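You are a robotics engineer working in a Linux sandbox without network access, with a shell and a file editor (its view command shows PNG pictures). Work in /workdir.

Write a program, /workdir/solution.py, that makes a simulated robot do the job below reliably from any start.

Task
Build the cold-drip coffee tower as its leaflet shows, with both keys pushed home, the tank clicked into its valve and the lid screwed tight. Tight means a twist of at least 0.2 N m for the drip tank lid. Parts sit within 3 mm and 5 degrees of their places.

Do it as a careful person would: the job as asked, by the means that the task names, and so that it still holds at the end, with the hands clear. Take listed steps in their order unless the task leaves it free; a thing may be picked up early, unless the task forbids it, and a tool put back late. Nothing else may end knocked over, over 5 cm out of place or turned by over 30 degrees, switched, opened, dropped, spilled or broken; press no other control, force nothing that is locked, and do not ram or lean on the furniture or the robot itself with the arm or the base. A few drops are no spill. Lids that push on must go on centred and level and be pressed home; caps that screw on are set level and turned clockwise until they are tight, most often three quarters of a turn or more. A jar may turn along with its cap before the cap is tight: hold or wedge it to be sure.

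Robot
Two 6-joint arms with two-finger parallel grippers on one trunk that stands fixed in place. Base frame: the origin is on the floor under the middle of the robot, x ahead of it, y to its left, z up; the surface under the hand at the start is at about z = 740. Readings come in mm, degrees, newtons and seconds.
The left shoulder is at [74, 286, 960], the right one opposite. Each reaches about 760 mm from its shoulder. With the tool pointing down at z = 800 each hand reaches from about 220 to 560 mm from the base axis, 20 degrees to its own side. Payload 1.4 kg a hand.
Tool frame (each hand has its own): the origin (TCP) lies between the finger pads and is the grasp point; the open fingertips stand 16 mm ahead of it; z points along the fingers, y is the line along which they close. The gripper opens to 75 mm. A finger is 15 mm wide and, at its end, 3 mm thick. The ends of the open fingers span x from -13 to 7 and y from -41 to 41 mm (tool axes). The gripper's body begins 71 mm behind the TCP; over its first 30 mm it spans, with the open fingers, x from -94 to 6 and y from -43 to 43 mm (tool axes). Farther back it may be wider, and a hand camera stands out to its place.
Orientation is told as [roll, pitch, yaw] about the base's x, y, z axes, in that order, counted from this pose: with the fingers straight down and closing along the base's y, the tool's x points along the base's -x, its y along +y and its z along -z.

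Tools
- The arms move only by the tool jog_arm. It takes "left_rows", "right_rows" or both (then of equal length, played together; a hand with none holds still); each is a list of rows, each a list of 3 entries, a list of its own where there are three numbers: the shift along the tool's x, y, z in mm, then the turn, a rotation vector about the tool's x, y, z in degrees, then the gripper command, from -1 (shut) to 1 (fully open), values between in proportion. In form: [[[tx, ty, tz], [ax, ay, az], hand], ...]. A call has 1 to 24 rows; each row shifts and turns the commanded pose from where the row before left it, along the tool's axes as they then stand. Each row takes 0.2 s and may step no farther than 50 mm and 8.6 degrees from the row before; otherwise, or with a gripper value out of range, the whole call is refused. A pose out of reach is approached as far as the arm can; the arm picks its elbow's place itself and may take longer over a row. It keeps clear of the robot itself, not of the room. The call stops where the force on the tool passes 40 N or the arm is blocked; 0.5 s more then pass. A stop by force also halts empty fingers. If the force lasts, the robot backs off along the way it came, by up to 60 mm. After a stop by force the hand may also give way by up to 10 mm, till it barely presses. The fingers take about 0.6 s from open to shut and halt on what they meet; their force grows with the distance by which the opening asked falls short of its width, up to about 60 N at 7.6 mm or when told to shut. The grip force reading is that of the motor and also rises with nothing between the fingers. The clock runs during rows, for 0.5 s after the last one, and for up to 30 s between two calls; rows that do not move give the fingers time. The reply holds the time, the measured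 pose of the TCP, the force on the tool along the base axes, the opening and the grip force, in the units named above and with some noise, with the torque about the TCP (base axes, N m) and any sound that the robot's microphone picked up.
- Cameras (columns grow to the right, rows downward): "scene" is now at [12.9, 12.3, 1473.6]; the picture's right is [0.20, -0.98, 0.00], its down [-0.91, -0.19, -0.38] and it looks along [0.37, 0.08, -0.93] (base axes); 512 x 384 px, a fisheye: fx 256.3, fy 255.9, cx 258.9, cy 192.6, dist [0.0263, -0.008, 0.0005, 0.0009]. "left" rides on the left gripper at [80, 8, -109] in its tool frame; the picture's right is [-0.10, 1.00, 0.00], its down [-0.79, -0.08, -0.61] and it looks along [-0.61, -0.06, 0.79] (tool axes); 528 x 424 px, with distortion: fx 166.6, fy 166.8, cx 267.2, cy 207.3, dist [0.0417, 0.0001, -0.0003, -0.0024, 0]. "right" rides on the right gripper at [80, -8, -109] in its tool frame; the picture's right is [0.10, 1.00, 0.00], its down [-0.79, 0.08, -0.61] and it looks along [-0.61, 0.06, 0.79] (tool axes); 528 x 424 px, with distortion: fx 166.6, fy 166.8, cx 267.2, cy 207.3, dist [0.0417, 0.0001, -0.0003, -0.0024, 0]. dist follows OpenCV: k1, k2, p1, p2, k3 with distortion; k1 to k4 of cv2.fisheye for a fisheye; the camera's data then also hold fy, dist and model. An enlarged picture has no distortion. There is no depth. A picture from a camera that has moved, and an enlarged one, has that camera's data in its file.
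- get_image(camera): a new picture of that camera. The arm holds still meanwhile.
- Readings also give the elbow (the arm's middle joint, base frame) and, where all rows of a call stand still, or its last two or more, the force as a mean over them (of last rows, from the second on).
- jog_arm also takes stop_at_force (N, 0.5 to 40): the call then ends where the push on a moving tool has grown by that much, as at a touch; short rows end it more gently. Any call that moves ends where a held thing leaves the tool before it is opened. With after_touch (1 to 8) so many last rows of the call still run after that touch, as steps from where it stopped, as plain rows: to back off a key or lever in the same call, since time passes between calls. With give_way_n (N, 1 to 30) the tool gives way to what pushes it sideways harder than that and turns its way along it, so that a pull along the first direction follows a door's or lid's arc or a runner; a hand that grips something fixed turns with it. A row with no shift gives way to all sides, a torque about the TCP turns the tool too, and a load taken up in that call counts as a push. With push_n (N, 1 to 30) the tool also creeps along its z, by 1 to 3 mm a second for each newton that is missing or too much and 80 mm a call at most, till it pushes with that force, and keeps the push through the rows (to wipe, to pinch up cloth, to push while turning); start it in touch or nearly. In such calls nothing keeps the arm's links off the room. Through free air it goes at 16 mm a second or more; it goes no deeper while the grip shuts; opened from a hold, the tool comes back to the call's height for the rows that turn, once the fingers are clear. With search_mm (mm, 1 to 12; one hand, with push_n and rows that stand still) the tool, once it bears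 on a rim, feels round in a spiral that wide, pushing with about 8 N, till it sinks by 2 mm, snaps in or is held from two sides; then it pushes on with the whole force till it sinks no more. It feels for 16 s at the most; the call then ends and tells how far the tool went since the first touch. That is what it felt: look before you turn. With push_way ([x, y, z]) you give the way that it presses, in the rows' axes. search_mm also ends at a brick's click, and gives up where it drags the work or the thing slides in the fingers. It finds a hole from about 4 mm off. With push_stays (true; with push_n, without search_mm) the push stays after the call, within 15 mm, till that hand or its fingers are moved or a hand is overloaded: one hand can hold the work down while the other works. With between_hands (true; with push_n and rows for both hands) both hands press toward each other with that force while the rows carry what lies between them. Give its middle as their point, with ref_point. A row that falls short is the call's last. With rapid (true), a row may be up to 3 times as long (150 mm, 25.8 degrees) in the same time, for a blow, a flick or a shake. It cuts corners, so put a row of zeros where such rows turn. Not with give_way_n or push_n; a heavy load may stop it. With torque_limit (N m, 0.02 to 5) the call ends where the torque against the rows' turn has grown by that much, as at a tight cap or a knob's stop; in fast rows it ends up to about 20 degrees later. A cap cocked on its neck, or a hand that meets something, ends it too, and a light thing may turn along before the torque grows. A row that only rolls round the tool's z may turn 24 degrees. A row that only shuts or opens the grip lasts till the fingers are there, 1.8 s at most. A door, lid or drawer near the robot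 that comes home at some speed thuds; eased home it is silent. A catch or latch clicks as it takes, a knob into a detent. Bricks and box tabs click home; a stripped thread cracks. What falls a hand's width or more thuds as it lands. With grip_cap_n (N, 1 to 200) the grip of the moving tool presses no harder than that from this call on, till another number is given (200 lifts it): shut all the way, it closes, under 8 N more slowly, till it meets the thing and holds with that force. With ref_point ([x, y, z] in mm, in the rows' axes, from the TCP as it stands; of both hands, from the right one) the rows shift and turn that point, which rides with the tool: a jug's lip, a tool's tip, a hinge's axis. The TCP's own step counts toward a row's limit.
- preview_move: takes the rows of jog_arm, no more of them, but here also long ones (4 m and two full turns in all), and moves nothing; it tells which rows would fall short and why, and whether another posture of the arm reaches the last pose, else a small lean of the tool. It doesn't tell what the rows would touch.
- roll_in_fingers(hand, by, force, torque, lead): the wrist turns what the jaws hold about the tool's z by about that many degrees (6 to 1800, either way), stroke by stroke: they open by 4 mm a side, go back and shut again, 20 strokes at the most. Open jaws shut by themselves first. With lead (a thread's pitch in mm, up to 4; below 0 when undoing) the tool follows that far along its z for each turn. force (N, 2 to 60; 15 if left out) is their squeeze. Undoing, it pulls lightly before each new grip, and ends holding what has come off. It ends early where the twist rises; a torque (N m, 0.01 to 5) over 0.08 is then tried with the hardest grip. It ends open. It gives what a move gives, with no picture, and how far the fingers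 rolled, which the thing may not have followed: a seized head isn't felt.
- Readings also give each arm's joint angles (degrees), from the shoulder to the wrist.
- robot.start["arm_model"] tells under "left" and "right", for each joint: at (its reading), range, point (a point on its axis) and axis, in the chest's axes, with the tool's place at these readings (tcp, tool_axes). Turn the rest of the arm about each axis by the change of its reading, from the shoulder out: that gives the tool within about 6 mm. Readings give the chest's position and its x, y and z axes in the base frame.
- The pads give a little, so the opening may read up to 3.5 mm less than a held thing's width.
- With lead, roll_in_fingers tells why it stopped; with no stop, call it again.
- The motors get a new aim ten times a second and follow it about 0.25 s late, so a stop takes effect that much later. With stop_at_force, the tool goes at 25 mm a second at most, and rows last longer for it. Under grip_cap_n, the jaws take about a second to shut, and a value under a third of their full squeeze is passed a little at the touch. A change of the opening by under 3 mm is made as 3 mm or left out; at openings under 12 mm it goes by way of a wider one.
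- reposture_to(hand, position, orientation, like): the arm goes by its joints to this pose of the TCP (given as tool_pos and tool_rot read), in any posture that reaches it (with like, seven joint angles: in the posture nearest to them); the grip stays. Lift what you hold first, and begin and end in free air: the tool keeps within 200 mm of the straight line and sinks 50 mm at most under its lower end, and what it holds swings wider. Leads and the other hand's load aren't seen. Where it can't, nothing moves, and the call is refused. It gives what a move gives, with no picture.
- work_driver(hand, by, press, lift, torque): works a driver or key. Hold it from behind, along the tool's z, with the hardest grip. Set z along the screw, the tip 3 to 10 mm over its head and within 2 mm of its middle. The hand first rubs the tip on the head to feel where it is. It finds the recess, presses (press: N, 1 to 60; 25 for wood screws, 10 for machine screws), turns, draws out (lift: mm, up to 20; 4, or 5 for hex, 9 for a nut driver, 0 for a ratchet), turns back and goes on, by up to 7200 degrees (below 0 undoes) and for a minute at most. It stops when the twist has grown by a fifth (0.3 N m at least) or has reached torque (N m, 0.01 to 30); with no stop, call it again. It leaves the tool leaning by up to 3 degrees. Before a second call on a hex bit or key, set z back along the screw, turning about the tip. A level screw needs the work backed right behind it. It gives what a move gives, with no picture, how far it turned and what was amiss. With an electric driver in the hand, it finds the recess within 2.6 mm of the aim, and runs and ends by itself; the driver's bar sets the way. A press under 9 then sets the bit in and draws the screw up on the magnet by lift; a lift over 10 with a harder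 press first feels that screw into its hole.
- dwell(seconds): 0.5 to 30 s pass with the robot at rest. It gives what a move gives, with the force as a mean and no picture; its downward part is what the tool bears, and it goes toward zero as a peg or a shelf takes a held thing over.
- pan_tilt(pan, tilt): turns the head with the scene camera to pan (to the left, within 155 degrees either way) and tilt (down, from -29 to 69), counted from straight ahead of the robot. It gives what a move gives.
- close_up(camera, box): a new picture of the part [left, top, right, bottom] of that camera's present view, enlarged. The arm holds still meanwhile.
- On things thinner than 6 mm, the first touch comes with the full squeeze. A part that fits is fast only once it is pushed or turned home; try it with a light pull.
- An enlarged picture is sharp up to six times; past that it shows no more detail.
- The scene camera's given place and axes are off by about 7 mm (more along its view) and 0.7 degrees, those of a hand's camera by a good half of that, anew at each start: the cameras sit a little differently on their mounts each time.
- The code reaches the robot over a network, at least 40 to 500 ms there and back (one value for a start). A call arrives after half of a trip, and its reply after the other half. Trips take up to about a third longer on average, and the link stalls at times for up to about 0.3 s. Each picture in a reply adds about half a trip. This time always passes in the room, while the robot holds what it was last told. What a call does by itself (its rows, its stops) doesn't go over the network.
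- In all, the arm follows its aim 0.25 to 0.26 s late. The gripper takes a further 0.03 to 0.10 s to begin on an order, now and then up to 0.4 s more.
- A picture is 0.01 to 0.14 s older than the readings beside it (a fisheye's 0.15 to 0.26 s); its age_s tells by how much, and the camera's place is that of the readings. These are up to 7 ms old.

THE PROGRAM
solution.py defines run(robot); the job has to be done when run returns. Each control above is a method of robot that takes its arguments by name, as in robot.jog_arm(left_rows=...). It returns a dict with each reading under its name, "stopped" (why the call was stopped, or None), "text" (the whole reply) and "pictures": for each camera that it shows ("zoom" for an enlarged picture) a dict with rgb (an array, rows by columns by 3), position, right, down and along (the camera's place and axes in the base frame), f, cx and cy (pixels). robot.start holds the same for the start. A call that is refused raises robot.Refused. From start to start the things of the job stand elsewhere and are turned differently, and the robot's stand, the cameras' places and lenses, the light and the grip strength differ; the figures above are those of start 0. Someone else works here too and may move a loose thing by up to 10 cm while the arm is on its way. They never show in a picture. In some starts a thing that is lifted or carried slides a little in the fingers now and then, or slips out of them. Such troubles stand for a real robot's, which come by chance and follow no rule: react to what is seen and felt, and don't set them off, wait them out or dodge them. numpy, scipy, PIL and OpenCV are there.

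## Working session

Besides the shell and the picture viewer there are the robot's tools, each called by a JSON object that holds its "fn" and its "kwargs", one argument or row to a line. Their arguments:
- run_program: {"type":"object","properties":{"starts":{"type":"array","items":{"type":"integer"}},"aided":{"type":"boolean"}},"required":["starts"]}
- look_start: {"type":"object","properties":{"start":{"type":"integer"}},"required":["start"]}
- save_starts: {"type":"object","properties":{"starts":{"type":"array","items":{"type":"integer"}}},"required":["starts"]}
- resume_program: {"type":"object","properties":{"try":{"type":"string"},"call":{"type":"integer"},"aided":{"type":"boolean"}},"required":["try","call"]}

Start 0 reads:
t: 0.0
left_tool_pos: [268.7, 54.6, 985.1]
left_tool_rot: [-0.1, -0.4, -0.1]
left_wrist_force: [-0.8, -0.1, -0.4]
left_torque: [-0.01, -0.01, -0.02]
left_opening: 74.9
left_grasp_force: 0.1
left_joint angles: [44.3, 17.3, 0.0, 83.3, 79.0, 90.2, 44.2]
left_elbow: [131.2, 230.9, 1212.2]
right_tool_pos: [279.2, -183.6, 1015.2]
right_tool_rot: [0.2, 0.0, -0.1]
right_wrist_force: [0.4, -0.6, -0.3]
right_torque: [0.0, 0.0, -0.03]
right_opening: 74.9
right_grasp_force: 0.1
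right_joint angles: [23.7, 3.7, 0.0, 92.7, 83.4, 89.8, 23.8]
right_elbow: [94.0, -285.0, 1222.8]
chest position: [0.2, -0.1, 959.9]
chest axes: [[1.0, 0.0, 0.0], [0.0, 1.0, 0.0], [0.0, 0.0, 1.0]]
head pan, tilt: [11.7, 67.8]
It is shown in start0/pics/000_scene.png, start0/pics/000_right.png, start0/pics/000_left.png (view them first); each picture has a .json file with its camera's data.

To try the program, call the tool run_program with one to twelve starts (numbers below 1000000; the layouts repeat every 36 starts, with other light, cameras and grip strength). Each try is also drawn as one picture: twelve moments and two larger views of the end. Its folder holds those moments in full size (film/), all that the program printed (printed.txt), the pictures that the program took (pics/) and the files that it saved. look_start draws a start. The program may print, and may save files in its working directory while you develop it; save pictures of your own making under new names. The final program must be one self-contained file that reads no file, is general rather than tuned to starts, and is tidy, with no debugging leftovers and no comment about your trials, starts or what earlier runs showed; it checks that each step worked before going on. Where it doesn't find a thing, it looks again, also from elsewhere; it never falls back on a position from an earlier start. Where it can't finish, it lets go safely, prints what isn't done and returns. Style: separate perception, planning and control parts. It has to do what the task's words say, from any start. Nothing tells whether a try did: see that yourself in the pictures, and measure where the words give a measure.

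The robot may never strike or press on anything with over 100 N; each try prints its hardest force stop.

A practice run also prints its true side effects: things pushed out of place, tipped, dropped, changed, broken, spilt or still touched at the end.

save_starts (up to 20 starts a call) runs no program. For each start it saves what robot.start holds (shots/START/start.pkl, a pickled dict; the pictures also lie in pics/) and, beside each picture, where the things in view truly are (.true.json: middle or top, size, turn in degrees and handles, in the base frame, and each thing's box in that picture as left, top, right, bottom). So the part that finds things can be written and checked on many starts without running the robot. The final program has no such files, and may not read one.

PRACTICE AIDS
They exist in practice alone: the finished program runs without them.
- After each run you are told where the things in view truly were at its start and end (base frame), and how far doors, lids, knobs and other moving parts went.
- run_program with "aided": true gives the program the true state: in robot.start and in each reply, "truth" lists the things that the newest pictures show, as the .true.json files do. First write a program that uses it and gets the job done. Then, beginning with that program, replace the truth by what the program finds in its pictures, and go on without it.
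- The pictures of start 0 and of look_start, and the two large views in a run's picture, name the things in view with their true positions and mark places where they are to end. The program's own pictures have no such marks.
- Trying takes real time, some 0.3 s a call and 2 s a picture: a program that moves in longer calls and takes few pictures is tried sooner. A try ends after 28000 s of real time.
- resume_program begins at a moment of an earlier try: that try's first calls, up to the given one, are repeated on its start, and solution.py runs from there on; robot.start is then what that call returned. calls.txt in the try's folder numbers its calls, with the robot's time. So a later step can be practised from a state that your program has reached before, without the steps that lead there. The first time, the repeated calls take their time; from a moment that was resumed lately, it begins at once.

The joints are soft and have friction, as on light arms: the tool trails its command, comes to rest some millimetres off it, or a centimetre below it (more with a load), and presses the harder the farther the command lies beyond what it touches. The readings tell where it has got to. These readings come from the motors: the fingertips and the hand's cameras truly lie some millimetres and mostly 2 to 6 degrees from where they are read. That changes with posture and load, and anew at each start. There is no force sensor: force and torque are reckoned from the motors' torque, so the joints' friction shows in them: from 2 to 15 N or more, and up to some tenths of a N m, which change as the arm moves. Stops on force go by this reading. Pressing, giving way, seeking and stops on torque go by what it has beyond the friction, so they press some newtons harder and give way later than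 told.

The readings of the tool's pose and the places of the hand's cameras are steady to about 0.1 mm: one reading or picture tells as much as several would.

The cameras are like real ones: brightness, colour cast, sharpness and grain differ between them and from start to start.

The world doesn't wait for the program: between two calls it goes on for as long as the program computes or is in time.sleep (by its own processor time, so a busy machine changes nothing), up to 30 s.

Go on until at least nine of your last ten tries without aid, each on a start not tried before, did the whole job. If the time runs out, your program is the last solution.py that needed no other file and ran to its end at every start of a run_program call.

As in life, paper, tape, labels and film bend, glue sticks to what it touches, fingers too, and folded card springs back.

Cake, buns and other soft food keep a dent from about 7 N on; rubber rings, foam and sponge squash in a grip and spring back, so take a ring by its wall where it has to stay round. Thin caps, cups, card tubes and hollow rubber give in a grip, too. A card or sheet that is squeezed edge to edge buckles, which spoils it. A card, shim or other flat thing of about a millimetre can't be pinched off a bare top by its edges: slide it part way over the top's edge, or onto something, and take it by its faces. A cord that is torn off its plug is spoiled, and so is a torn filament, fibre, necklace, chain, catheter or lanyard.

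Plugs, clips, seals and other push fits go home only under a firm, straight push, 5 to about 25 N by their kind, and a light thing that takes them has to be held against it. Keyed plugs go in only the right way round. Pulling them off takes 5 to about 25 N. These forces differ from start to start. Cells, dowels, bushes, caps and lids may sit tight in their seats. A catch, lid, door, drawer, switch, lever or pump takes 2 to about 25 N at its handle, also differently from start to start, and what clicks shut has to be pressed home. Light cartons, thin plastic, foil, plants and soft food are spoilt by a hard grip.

```bash
cd /workdir; ls -laR . | head -50; nproc; free -g; python3 -c "import cv2, numpy, scipy; print(cv2.__version__, numpy.__version__, scipy.__version__)"; cat start0/pics/*.json
```

```text
.:
total 16
drwxr-xr-x  4 agent agent 4096 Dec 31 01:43 .
drwxr-xr-x 22 root  root  4096 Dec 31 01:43 ..
drwxr-xr-x  2 agent agent 4096 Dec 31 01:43 pics
drwxr-xr-x  3 agent agent 4096 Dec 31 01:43 start0

./pics:
total 8
drwxr-xr-x 2 agent agent 4096 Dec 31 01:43 .
drwxr-xr-x 4 agent agent 4096 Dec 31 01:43 ..

./start0:
total 12
drwxr-xr-x 3 agent agent 4096 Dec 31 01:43 .
drwxr-xr-x 4 agent agent 4096 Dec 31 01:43 ..
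drwxr-xr-x 2 agent agent 4096 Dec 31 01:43 pics

./start0/pics:
total 1072
drwxr-xr-x 2 agent agent   4096 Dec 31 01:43 .
drwxr-xr-x 3 agent agent   4096 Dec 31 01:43 ..
-rw-r--r-- 1 agent agent    275 Jan  1  1970 000_left.json
-rw-r--r-- 1 agent agent 353064 Jan  1  1970 000_left.png
-rw-r--r-- 1 agent agent    276 Jan  1  1970 000_right.json
-rw-r--r-- 1 agent agent 388530 Jan  1  1970 000_right.png
-rw-r--r-- 1 agent agent    268 Jan  1  1970 000_scene.json
-rw-r--r-- 1 agent agent 330326 Jan  1  1970 000_scene.png
2
               total        used        free      shared  buff/cache   available
Mem:               3           0           3           0           0           3
Swap:              0           0           0
4.12.0 2.3.5 1.16.1
{"position": [188.0, 62.9, 1094.0], "right": [0.099, 0.9951, -0.0018], "down": [0.7827, -0.0768, 0.6178], "along": [0.6146, -0.0625, -0.7864], "f": 166.6, "cx": 267.2, "cy": 207.3, "fy": 166.8, "dist": [0.0417, 0.0001, -0.0003, -0.0024, 0], "model": "radial", "age_s": 0.128}{"position": [199.3, -193.4, 1125.8], "right": [-0.0969, 0.9952, 0.0041], "down": [0.7881, 0.0742, 0.6112], "along": [0.6079, 0.0625, -0.7915], "f": 166.6, "cx": 267.2, "cy": 207.3, "fy": 166.8, "dist": [0.0417, 0.0001, -0.0003, -0.0024, 0], "model": "radial", "age_s": 0.119}{"position": [12.9, 12.3, 1473.6], "right": [0.2033, -0.9791, 0.0], "down": [-0.9065, -0.1882, -0.378], "along": [0.3701, 0.0769, -0.9258], "f": 256.3, "cx": 258.9, "cy": 192.6, "fy": 255.9, "dist": [0.0263, -0.008, 0.0005, 0.0009], "model": "fisheye", "age_s": 0.154}
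```

View /workdir/start0/pics/000_scene.png

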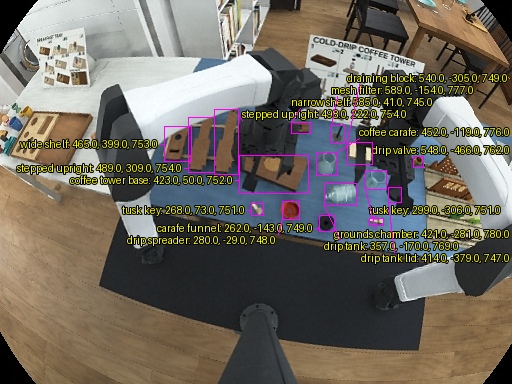

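View /workdir/start0/pics/000_right.png

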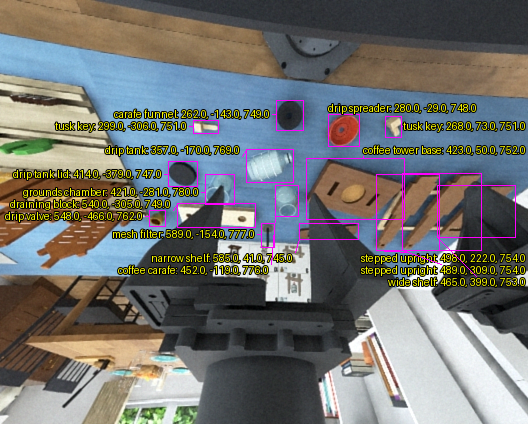

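View /workdir/start0/pics/000_left.png

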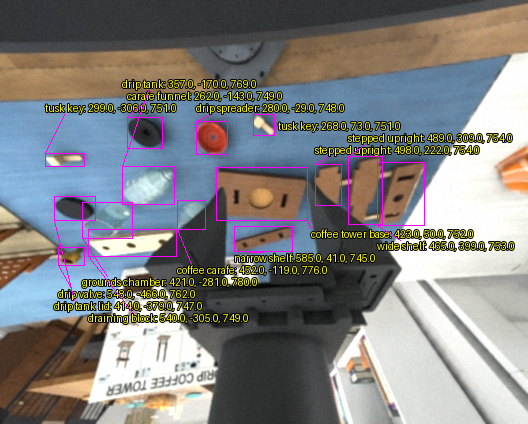

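{"fn": "save_starts", "kwargs": {
  "starts": [0,1,2,3,4,5,6,7,8,9,10,11,12,13,14,15,16,17,18,19]
}}

```text
shots/0: start.pkl, pics/000_scene.true.json, pics/000_right.true.json, pics/000_left.true.json
shots/1: start.pkl, pics/000_scene.true.json, pics/000_right.true.json, pics/000_left.true.json
shots/2: start.pkl, pics/000_scene.true.json, pics/000_right.true.json, pics/000_left.true.json
shots/3: start.pkl, pics/000_scene.true.json, pics/000_right.true.json, pics/000_left.true.json
shots/4: start.pkl, pics/000_scene.true.json, pics/000_right.true.json, pics/000_left.true.json
shots/5: start.pkl, pics/000_scene.true.json, pics/000_right.true.json, pics/000_left.true.json
shots/6: start.pkl, pics/000_scene.true.json, pics/000_right.true.json, pics/000_left.true.json
shots/7: start.pkl, pics/000_scene.true.json, pics/000_right.true.json, pics/000_left.true.json
shots/8: start.pkl, pics/000_scene.true.json, pics/000_right.true.json, pics/000_left.true.json
shots/9: start.pkl, pics/000_scene.true.json, pics/000_right.true.json, pics/000_left.true.json
shots/10: start.pkl, pics/000_scene.true.json, pics/000_right.true.json, pics/000_left.true.json
shots/11: start.pkl, pics/000_scene.true.json, pics/000_right.true.json, pics/000_left.true.json
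shots/12: start.pkl, pics/000_scene.true.json, pics/000_right.true.json, pics/000_left.true.json
shots/13: start.pkl, pics/000_scene.true.json, pics/000_right.true.json, pics/000_left.true.json
shots/14: start.pkl, pics/000_scene.true.json, pics/000_right.true.json, pics/000_left.true.json
shots/15: start.pkl, pics/000_scene.true.json, pics/000_right.true.json, pics/000_left.true.json
shots/16: start.pkl, pics/000_scene.true.json, pics/000_right.true.json, pics/000_left.true.json
shots/17: start.pkl, pics/000_scene.true.json, pics/000_right.true.json, pics/000_left.true.json
shots/18: start.pkl, pics/000_scene.true.json, pics/000_right.true.json, pics/000_left.true.json
shots/19: start.pkl, pics/000_scene.true.json, pics/000_right.true.json, pics/000_left.true.json
```

```bash
cd /workdir; cat > solution.py <<'EOF'
import numpy as np
from PIL import Image
def run(robot):
    print({k:(v if k!='pictures' else list(v)) for k,v in robot.start.items()})
    r=robot.pan_tilt(pan=-5,tilt=45)
    r=robot.get_image(camera='scene')
    print(r['text'])
    for box in ([200,90,330,190],[280,90,410,190],[150,130,280,230],[200,50,400,200]):
        r=robot.close_up(camera='scene',box=box)
        print(r['text'])
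        print({k:v for k,v in r['pictures']['zoom'].items() if k!='rgb'}, r['pictures']['zoom']['rgb'].shape)
EOF
```

```text
(no output)
```

{"fn": "run_program", "kwargs": {
  "starts": [0],
  "aided": true
}}

```text
start 0: the program ran to its end; ended at 3 s after 6 calls; force stops 0; side effects: none; picture: runs/002_start0/film.png
truly, at the start (base frame, mm): coffee tower base middle [423.0, 50.0, 752.0], turned -102.0 degrees; stepped upright middle [498.0, 222.0, 754.0], turned -84.0 degrees; tusk key middle [268.0, 73.0, 751.0], turned -132.0 degrees; stepped upright middle [489.0, 309.0, 754.0], turned -84.0 degrees; tusk key middle [299.0, -306.0, 751.0], turned -90.0 degrees; wide shelf middle [465.0, 399.0, 753.0], turned 6.0 degrees; narrow shelf middle [585.0, 41.0, 745.0], turned 103.0 degrees; coffee carafe middle [452.0, -119.0, 776.0], turned -176.0 degrees; carafe funnel middle [262.0, -143.0, 749.0], turned -26.0 degrees; grounds chamber middle [421.0, -281.0, 780.0], turned 135.0 degrees; mesh filter middle [589.0, -154.0, 777.0], turned -10.0 degrees; drip spreader middle [280.0, -29.0, 748.0], turned 138.0 degrees; drip valve middle [548.0, -466.0, 762.0], turned 79.0 degrees; drip tank middle [357.0, -170.0, 769.0], turned 179.0 degrees; drip tank lid middle [414.0, -379.0, 747.0], turned -89.0 degrees; draining block middle [540.0, -305.0, 749.0], turned -90.0 degrees
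truly, at the end (base frame, mm): coffee tower base middle [423.0, 50.0, 752.0], turned -102.0 degrees; stepped upright middle [498.0, 222.0, 754.0], turned -84.0 degrees; tusk key middle [268.0, 73.0, 751.0], turned -132.0 degrees; stepped upright middle [489.0, 309.0, 754.0], turned -84.0 degrees; tusk key middle [299.0, -306.0, 751.0], turned -90.0 degrees; wide shelf middle [465.0, 399.0, 753.0], turned 6.0 degrees; narrow shelf middle [585.0, 41.0, 745.0], turned 103.0 degrees; coffee carafe middle [452.0, -119.0, 776.0], turned -176.0 degrees; carafe funnel middle [262.0, -143.0, 749.0], turned -26.0 degrees; grounds chamber middle [421.0, -281.0, 780.0], turned 135.0 degrees; mesh filter middle [589.0, -154.0, 777.0], turned -10.0 degrees; drip spreader middle [280.0, -29.0, 748.0], turned 138.0 degrees; drip valve middle [548.0, -466.0, 762.0], turned 79.0 degrees; drip tank middle [357.0, -170.0, 769.0], turned 179.0 degrees; drip tank lid middle [414.0, -379.0, 747.0], turned -89.0 degrees; draining block middle [540.0, -305.0, 749.0], turned -90.0 degrees
6], 'range': [[-148.0, 173.0], [-88.0, 118.0], [0.0, 0.0], [2.0, 175.0], [-88.0, 88.0], [2.0, 178.0], [-118.0, 118.0]], 'point': [[60.0, 300.0, -40.9], [74.3, 286.0, 0.0], [74.3, 286.0, 0.0], [130.6, 231.1, 252.0], [310.9, 55.3, 265.9], [339.6, 27.4, 192.2], [311.6, 54.8, 156.6]], 'axis': [[0.0, 0.0, -1.0], [0.6981, 0.716, 0.0], [0.0, 0.0, 0.0], [0.6981, 0.716, 0.0], [0.6981, 0.716, 0.0], [0.716, -0.6981, 0.0071], [-0.0076, 0.0024, 1.0]], 'slides': [False, False, False, False, False, False, False], 'tcp': [268.6, 54.6, 25.2], 'tool_axes': [[-1.0, 0.002, -0.0076], [0.002, 1.0, -0.0024], [0.0076, -0.0024, -1.0]]}, 'right': {'at': [23.69, 3.74, 0.0, 92.75, 83.44, 89.78, 23.76], 'range': [[-148.0, 173.0], [-88.0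, 118.0], [0.0, 0.0], [2.0, 175.0], [-88.0, 88.0], [2.0, 178.0], [-118.0, 118.0]], 'point': [[60.0, -300.0, -40.9], [78.3, -291.9, 0.0], [78.3, -291.9, 0.0], [94.1, -285.0, 263.4], [323.2, -184.5, 295.4], [359.5, -168.6, 221.4], [323.3, -184.3, 186.1]], 'axis': [[0.0, 0.0, 1.0], [-0.4018, 0.9157, 0.0], [0.0, 0.0, 0.0], [-0.4018, 0.9157, 0.0], [-0.4018, 0.9157, 0.0], [-0.9157, -0.4018, -0.0012], [-0.0005, 0.004, -1.0]], 'slides': [False, False, False, False, False, False, False], 'tcp': [279.2, -183.7, 55.1], 'tool_axes': [[-1.0, 0.0011, 0.0005], [0.0011, 1.0, 0.004], [-0.0005, 0.004, -1.0]]}}}
taken
3.66 times; it has an f, cx and cy of its own
{'position': array([  40.8,   -7.4, 1503.4]), 'right': array([-0.0854, -0.9963,  0.    ]), 'down': array([-0.7041,  0.0604, -0.7076]), 'along': array([ 0.705 , -0.0604, -0.7066]), 'f': 937.7, 'cx': 230.7, 'cy': 463.4, 'age_s': 0.182} (512, 512, 3)
3.22 times; it has an f, cx and cy of its own
{'position': array([  40.8,   -7.4, 1503.4]), 'right': array([-0.0854, -0.9963,  0.    ]), 'down': array([-0.7041,  0.0604, -0.7076]), 'along': array([ 0.705 , -0.0604, -0.7066]), 'f': 824.5, 'cx': -68.1, 'cy': 457.3, 'age_s': 0.165} (512, 512, 3)
3.68 times; it has an f, cx and cy of its own
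{'position': array([  40.8,   -7.4, 1503.4]), 'right': array([-0.0854, -0.9963,  0.    ]), 'down': array([-0.7041,  0.0604, -0.7076]), 'along': array([ 0.705 , -0.0604, -0.7066]), 'f': 942.8, 'cx': 432.7, 'cy': 307.1, 'age_s': 0.162} (512, 512, 3)
2.11 times; it has an f, cx and cy of its own
{'position': array([  40.8,   -7.4, 1503.4]), 'right': array([-0.0854, -0.9963,  0.    ]), 'down': array([-0.7041,  0.0604, -0.7076]), 'along': array([ 0.705 , -0.0604, -0.7066]), 'f': 541.7, 'cx': 140.4, 'cy': 435.2, 'age_s': 0.169} (512, 512, 3)
```

```bash
cd /workdir; ls -R runs | head -60; cat runs/002_start0/printed.txt | head -c 5000; echo; cat shots/0/pics/000_scene.true.json
```

```text
runs:
002_start0

runs/002_start0:
calls.txt
film
film.png
pics
printed.txt
solution.py

runs/002_start0/film:
00_0s.png
01_0s.png
02_0s.png
03_2s.png
04_2s.png
05_2s.png
06_2s.png
07_2s.png
08_2s.png
09_3s.png
10_3s.png
11_3s.png

runs/002_start0/pics:
000_left.json
000_left.png
000_right.json
000_right.png
000_scene.json
000_scene.png
002_scene.json
002_scene.png
003_zoom.json
003_zoom.png
004_zoom.json
004_zoom.png
005_zoom.json
005_zoom.png
006_zoom.json
006_zoom.png
{'stopped': None, 'text': 't: 0.0\nleft_tool_pos: [268.7, 54.6, 985.1]\nleft_tool_rot: [-0.1, -0.4, -0.1]\nleft_wrist_force: [-0.8, -0.1, -0.4]\nleft_torque: [-0.01, -0.01, -0.02]\nleft_opening: 74.9\nleft_grasp_force: 0.1\nleft_joint angles: [44.3, 17.3, 0.0, 83.3, 79.0, 90.2, 44.2]\nleft_elbow: [131.2, 230.9, 1212.2]\nright_tool_pos: [279.2, -183.6, 1015.2]\nright_tool_rot: [0.2, 0.0, -0.1]\nright_wrist_force: [0.4, -0.6, -0.3]\nright_torque: [0.0, 0.0, -0.03]\nright_opening: 74.9\nright_grasp_force: 0.1\nright_joint angles: [23.7, 3.7, 0.0, 92.7, 83.4, 89.8, 23.8]\nright_elbow: [94.0, -285.0, 1222.8]\nchest position: [0.2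, -0.1, 959.9]\nchest axes: [[1.0, 0.0, 0.0], [0.0, 1.0, 0.0], [0.0, 0.0, 1.0]]\nhead pan, tilt: [11.7, 67.8]', 't': 0.0, 'left_tool_pos': [268.7, 54.6, 985.1], 'left_tool_rot': [-0.1, -0.4, -0.1], 'left_wrist_force': [-0.8, -0.1, -0.4], 'left_torque': [-0.01, -0.01, -0.02], 'left_opening': 74.9, 'left_grasp_force': 0.1, 'left_joint angles': [44.3, 17.3, 0.0, 83.3, 79.0, 90.2, 44.2], 'left_elbow': [131.2, 230.9, 1212.2], 'right_tool_pos': [279.2, -183.6, 1015.2], 'right_tool_rot': [0.2, 0.0, -0.1], 'right_wrist_force': [0.4, -0.6, -0.3], 'right_torque': [0.0, 0.0, -0.03], 'right_opening': 74.9, 'right_grasp_force': 0.1, 'right_joint angles': [23.7, 3.7, 0.0, 92.7, 83.4, 89.8, 23.8], 'right_elbow': [94.0, -285.0, 1222.8], 'chest position': [0.2, -0.1, 959.9], 'chest axes': [[1.0, 0.0, 0.0], [0.0, 1.0, 0.0], [0.0, 0.0, 1.0]], 'head pan, tilt': [11.7, 67.8], 'truth': [{'name': 'coffee tower base', 'centre': [423.0, 50.0, 752.0], 'size': [200.0, 120.0, 24.0], 'yaw': -102.0, 'tilt': 0, 'foot_top_z': [740.0, 764.0]}, {'name': 'stepped upright', 'centre': [498.0, 222.0, 754.0], 'size': [56.0, 12.0, 276.0], 'yaw': -84.0, 'tilt': 90, 'foot_top_z': [748.0, 760.0]}, {'name': 'tusk key', 'centre': [268.0, 73.0, 751.0], 'size': [42.0, 16.0, 22.0], 'yaw': -132.0, 'tilt': 0, 'foot_top_z': [740.0, 762.0]}, {'name': 'stepped upright', 'centre': [489.0, 309.0, 754.0], 'size': [56.0, 12.0, 276.0], 'yaw': -84.0, 'tilt': 90, 'foot_top_z': [748.0, 760.0]}, {'name': 'tusk key', 'centre': [299.0, -306.0, 751.0], 'size': [42.0, 16.0, 22.0], 'yaw': -90.0, 'tilt': 0, 'foot_top_z': [740.0, 762.0]}, {'name': 'wide shelf', 'centre': [465.0, 399.0, 753.0], 'size': [180.0, 58.0, 10.0], 'yaw': 6.0, 'tilt': 0, 'foot_top_z': [748.0, 758.0]}, {'name': 'narrow shelf', 'centre': [585.0, 41.0, 745.0], 'size':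 [180.0, 44.0, 10.0], 'yaw': 103.0, 'tilt': 0, 'foot_top_z': [740.0, 750.0]}, {'name': 'coffee carafe', 'centre': [452.0, -119.0, 776.0], 'size': [58.0, 58.0, 72.0], 'yaw': -176.0, 'tilt': 0, 'foot_top_z': [740.0, 812.0]}, {'name': 'carafe funnel', 'centre': [262.0, -143.0, 749.0], 'size': [48.0, 48.0, 19.0], 'yaw': -26.0, 'tilt': 0, 'foot_top_z': [740.0, 759.0]}, {'name': 'grounds chamber', 'centre': [421.0, -281.0, 780.0], 'size': [52.0, 52.0, 80.0], 'yaw': 135.0, 'tilt': 0, 'foot_top_z': [740.0, 820.0]}, {'name': 'mesh filter', 'centre': [589.0, -154.0, 777.0], 'size': [44.0, 44.0, 74.0], 'yaw': -10.0, 'tilt': 0, 'foot_top_z': [740.0, 814.0]}, {'name': 'drip spreader', 'centre': [280.0, -29.0, 748.0], 'size': [56.0, 56.0, 17.0], 'yaw': 138.0, 'tilt': 0, 'foot_top_z': [740.0, 757.0]}, {'name': 'drip valve', 'centre': [548.0, -466.0, 762.0], 'size': [32.0, 32.0, 44.0], 'yaw': 79.0, 'tilt': 0, 'foot_top_z': [740.0, 784.0]}, {'name': 'drip tank', 'centre': [357.0, -170.0, 769.0], 'size': [58.0, 58.0, 96.0], 'yaw': 179.0, 'tilt': 90, 'foot_top_z': [740.0, 798.0]}, {'name': 'drip tank lid', 'centre': [414.0, -379.0, 747.0], 'size': [60.0, 60.0, 14.0], 'yaw': -89.0, 'tilt': 0, 'foot_top_z': [740.0, 754.0]}, {'name': 'draining block', 'centre': [540.0, -305.0, 749.0], 'size': [210.0, 60.0, 19.0], 'yaw': -90.0, 'tilt': 0, 'foot_top_z': [740.0, 759.0]}], 'pictures': ['scene', 'right', 'left'], 'arm_model': {'left': {'at': [44.28, 17.33, 0.0, 83.28, 78.98, 90.2, 44.16], 'range': [[-148.0, 173.0], [-88.0, 118.0], [0.0, 0.0], [2.0, 175.0], [-88.0, 88.0], [2.0, 178.0], [-118.0, 118.0]], 'point': [[60.0, 300.0, -40.9], [74.3, 286.0, 0.0], [74.3, 286.0, 0.0], [130.6, 231.1, 252.0], [310.9, 55.3, 265.9], [339.6, 27.4, 192.2], [311.6, 54.8, 156.6]], 'axis': [[0.0, 0.0, -1.0], [0.6981,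 0.716, 0.0], [0.0, 0.0, 0.0], [0.6981, 0.716, 0.0], [0.6981, 0.716, 0.0], [0.716, -0.6981, 0.0071], [-0.0076, 0.0024, 1.0]], 'slides': [False, False, False, False, False, False, False], 'tcp': [268.6, 54.6, 25.2], 'tool_axes': [[-1.0, 0.002, -0.0076], [0.002, 1.0, -0.0024], [0.0076, -0.0024, -1.0]]}, 'right': {'at': [23.69, 3.74, 0.0, 92.75, 83.44, 89.78, 23.76], 'range': [[-148.0, 173.0], [-88.0, 118.0], [0.0, 0.0], [2.0, 175.0], [-88.0, 88.0], [2.0, 178.0], [-118.0, 118.0]], 'point': [[60.0, -300.0, -40.9], [78.3, -291.9, 0.0], [78.3, -291.9, 0.0], [94.1, -285.0, 263.4], [323.2, -184.5, 295.4], [359.5, -168.6, 221.4], [323.3, -184.3, 186.1]], 'axis': [[0.0, 0.0, 1.0], [-0.4018, 0.9157, 0.0], [0.0, 0.0, 0.0], [-0.4018, 0.9157, 0.0], [-0.4018, 0.9157, 0.0]
{"time_s": 0.0, "things": [{"name": "coffee tower base", "centre": [423.0, 50.0, 752.0], "size": [200.0, 120.0, 24.0], "yaw": -102.0, "tilt": 0, "foot_top_z": [740.0, 764.0], "box": [239, 155, 308, 193]}, {"name": "stepped upright", "centre": [498.0, 222.0, 754.0], "size": [56.0, 12.0, 276.0], "yaw": -84.0, "tilt": 90, "foot_top_z": [748.0, 760.0], "box": [214, 109, 238, 174]}, {"name": "tusk key", "centre": [268.0, 73.0, 751.0], "size": [42.0, 16.0, 22.0], "yaw": -132.0, "tilt": 0, "foot_top_z": [740.0, 762.0], "box": [251, 203, 263, 215]}, {"name": "stepped upright", "centre": [489.0, 309.0, 754.0], "size": [56.0, 12.0, 276.0], "yaw": -84.0, "tilt": 90, "foot_top_z": [748.0, 760.0], "box": [188, 117, 214, 172]}, {"name": "tusk key", "centre": [299.0, -306.0, 751.0], "size": [42.0, 16.0, 22.0], "yaw": -90.0, "tilt": 0, "foot_top_z": [740.0, 762.0], "box": [369, 218, 383, 225]}, {"name": "wide shelf", "centre": [465.0, 399.0, 753.0], "size": [180.0, 58.0, 10.0], "yaw": 6.0, "tilt": 0, "foot_top_z": [748.0, 758.0], "box":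 [164, 126, 191, 161]}, {"name": "narrow shelf", "centre": [585.0, 41.0, 745.0], "size": [180.0, 44.0, 10.0], "yaw": 103.0, "tilt": 0, "foot_top_z": [740.0, 750.0], "box": [291, 122, 310, 133]}, {"name": "coffee carafe", "centre": [452.0, -119.0, 776.0], "size": [58.0, 58.0, 72.0], "yaw": -176.0, "tilt": 0, "foot_top_z": [740.0, 812.0], "box": [316, 152, 337, 175]}, {"name": "carafe funnel", "centre": [262.0, -143.0, 749.0], "size": [48.0, 48.0, 19.0], "yaw": -26.0, "tilt": 0, "foot_top_z": [740.0, 759.0], "box": [319, 215, 334, 231]}, {"name": "grounds chamber", "centre": [421.0, -281.0, 780.0], "size": [52.0, 52.0, 80.0], "yaw": 135.0, "tilt": 0, "foot_top_z": [740.0, 820.0], "box": [365, 170, 386, 189]}, {"name": "mesh filter", "centre": [589.0, -154.0, 777.0], "size": [44.0, 44.0, 74.0], "yaw": -10.0, "tilt": 0, "foot_top_z": [740.0, 814.0], "box": [331, 125, 344, 143]}, {"name": "drip spreader", "centre": [280.0, -29.0, 748.0], "size": [56.0, 56.0, 17.0], "yaw": 138.0, "tilt": 0, "foot_top_z": [740.0, 757.0], "box": [282, 201, 299, 219]}, {"name": "drip valve", "centre": [548.0, -466.0, 762.0], "size": [32.0, 32.0, 44.0], "yaw": 79.0, "tilt": 0, "foot_top_z": [740.0, 784.0], "box": [413, 156, 423, 167]}, {"name": "drip tank", "centre": [357.0, -170.0, 769.0], "size": [58.0, 58.0, 96.0], "yaw": 179.0, "tilt": 90, "foot_top_z": [740.0, 798.0], "box": [324, 183, 356, 205]}, {"name": "drip tank lid", "centre": [414.0, -379.0, 747.0], "size": [60.0, 60.0, 14.0], "yaw": -89.0, "tilt": 0, "foot_top_z": [740.0, 754.0], "box": [388, 187, 401, 202]}, {"name": "draining block", "centre": [540.0, -305.0, 749.0], "size": [210.0, 60.0, 19.0], "yaw": -90.0, "tilt": 0, "foot_top_z": [740.0, 759.0], "box": [347, 142, 372, 164]}]}
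```

View /workdir/runs/002_start0/film.png

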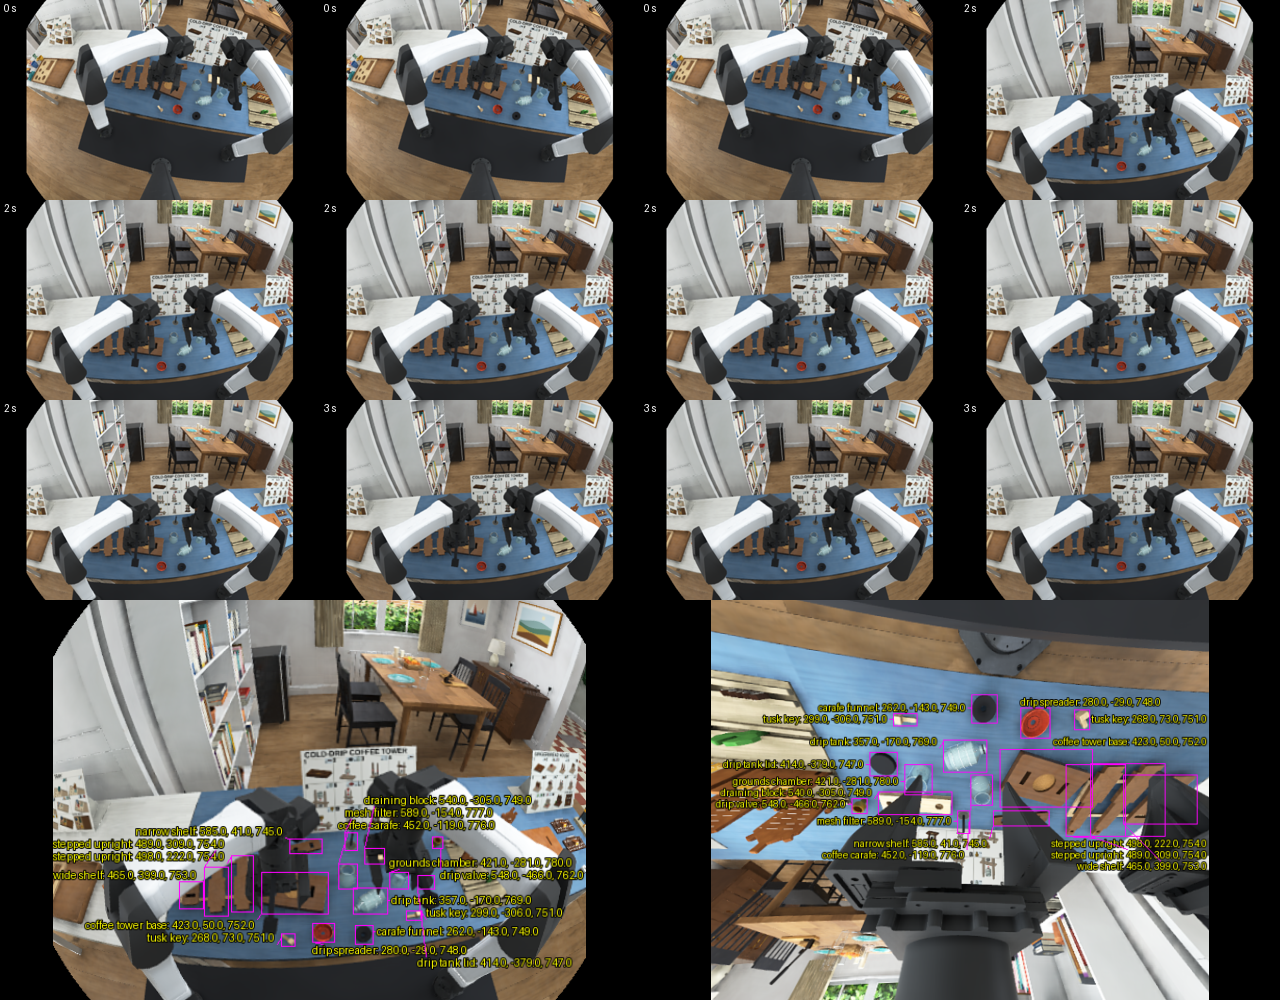

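View /workdir/runs/002_start0/pics/002_scene.png

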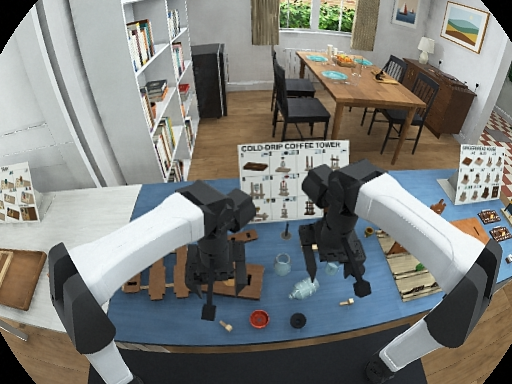

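View /workdir/runs/002_start0/pics/003_zoom.png

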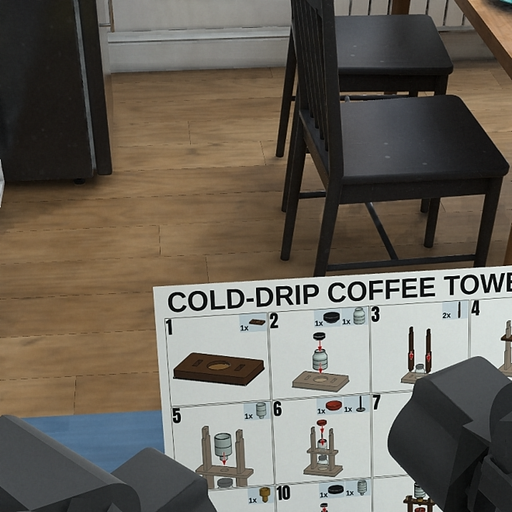

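```bash
cd /workdir; cat > solution.py <<'EOF'
import numpy as np
from PIL import Image
def show(r):
    print({k:r[k] for k in r if k in('t','stopped','left_tool_pos','left_tool_rot','right_tool_pos','right_tool_rot','left_wrist_force','right_wrist_force','left_joint angles','right_joint angles')}, list(r.get('pictures',{})))
def run(robot):
    r=robot.reposture_to(hand='left',position=[200,520,1050],orientation=[0,0,45]); show(r); print(r['text'])
    r=robot.reposture_to(hand='right',position=[200,-520,1050],orientation=[0,0,-45]); show(r)
    r=robot.jog_arm(left_rows=[[[0,0,-10],[0,0,0],1]]); show(r); print(r['text'])
    r=robot.pan_tilt(pan=-8,tilt=45); show(r)
    r=robot.get_image(camera='scene')
    for box in ([225,135,345,230],[225,140,285,190],[280,140,340,190],[225,180,285,230],[280,180,340,230]):
        r=robot.close_up(camera='scene',box=box)
        print(r['text'])
    r=robot.pan_tilt(pan=0,tilt=62); show(r)
    r=robot.get_image(camera='scene')
    for box in ([100,130,220,250],[180,130,300,250],[280,130,400,250]):
        r=robot.close_up(camera='scene',box=box)
        print(r['text'])
EOF
```

```text
(no output)
```

{"fn": "run_program", "kwargs": {
  "starts": [0],
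  "aided": true
}}

```text
start 0: the program crashed; ended at 0 s after 1 calls; force stops 0; side effects: none; picture: runs/003_start0/film.png
truly, at the start (base frame, mm): coffee tower base middle [423.0, 50.0, 752.0], turned -102.0 degrees; stepped upright middle [498.0, 222.0, 754.0], turned -84.0 degrees; tusk key middle [268.0, 73.0, 751.0], turned -132.0 degrees; stepped upright middle [489.0, 309.0, 754.0], turned -84.0 degrees; tusk key middle [299.0, -306.0, 751.0], turned -90.0 degrees; wide shelf middle [465.0, 399.0, 753.0], turned 6.0 degrees; narrow shelf middle [585.0, 41.0, 745.0], turned 103.0 degrees; coffee carafe middle [452.0, -119.0, 776.0], turned -176.0 degrees; carafe funnel middle [262.0, -143.0, 749.0], turned -26.0 degrees; grounds chamber middle [421.0, -281.0, 780.0], turned 135.0 degrees; mesh filter middle [589.0, -154.0, 777.0], turned -10.0 degrees; drip spreader middle [280.0, -29.0, 748.0], turned 138.0 degrees; drip valve middle [548.0, -466.0, 762.0], turned 79.0 degrees; drip tank middle [357.0, -170.0, 769.0], turned 179.0 degrees; drip tank lid middle [414.0, -379.0, 747.0], turned -89.0 degrees; draining block middle [540.0, -305.0, 749.0], turned -90.0 degrees
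truly, at the end (base frame, mm): coffee tower base middle [423.0, 50.0, 752.0], turned -102.0 degrees; stepped upright middle [498.0, 222.0, 754.0], turned -84.0 degrees; tusk key middle [268.0, 73.0, 751.0], turned -132.0 degrees; stepped upright middle [489.0, 309.0, 754.0], turned -84.0 degrees; tusk key middle [299.0, -306.0, 751.0], turned -90.0 degrees; wide shelf middle [465.0, 399.0, 753.0], turned 6.0 degrees; narrow shelf middle [585.0, 41.0, 745.0], turned 103.0 degrees; coffee carafe middle [452.0, -119.0, 776.0], turned -176.0 degrees; carafe funnel middle [262.0, -143.0, 749.0], turned -26.0 degrees; grounds chamber middle [421.0, -281.0, 780.0], turned 135.0 degrees; mesh filter middle [589.0, -154.0, 777.0], turned -10.0 degrees; drip spreader middle [280.0, -29.0, 748.0], turned 138.0 degrees; drip valve middle [548.0, -466.0, 762.0], turned 79.0 degrees; drip tank middle [357.0, -170.0, 769.0], turned 179.0 degrees; drip tank lid middle [414.0, -379.0, 747.0], turned -89.0 degrees; draining block middle [540.0, -305.0, 749.0], turned -90.0 degrees
Traceback (most recent call last):
  File "solution.py", line 6, in run
    r=robot.reposture_to(hand='left',position=[200,520,1050],orientation=[0,0,45]); show(r); print(r['text'])
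Refused: it found no way there; nothing moved
```

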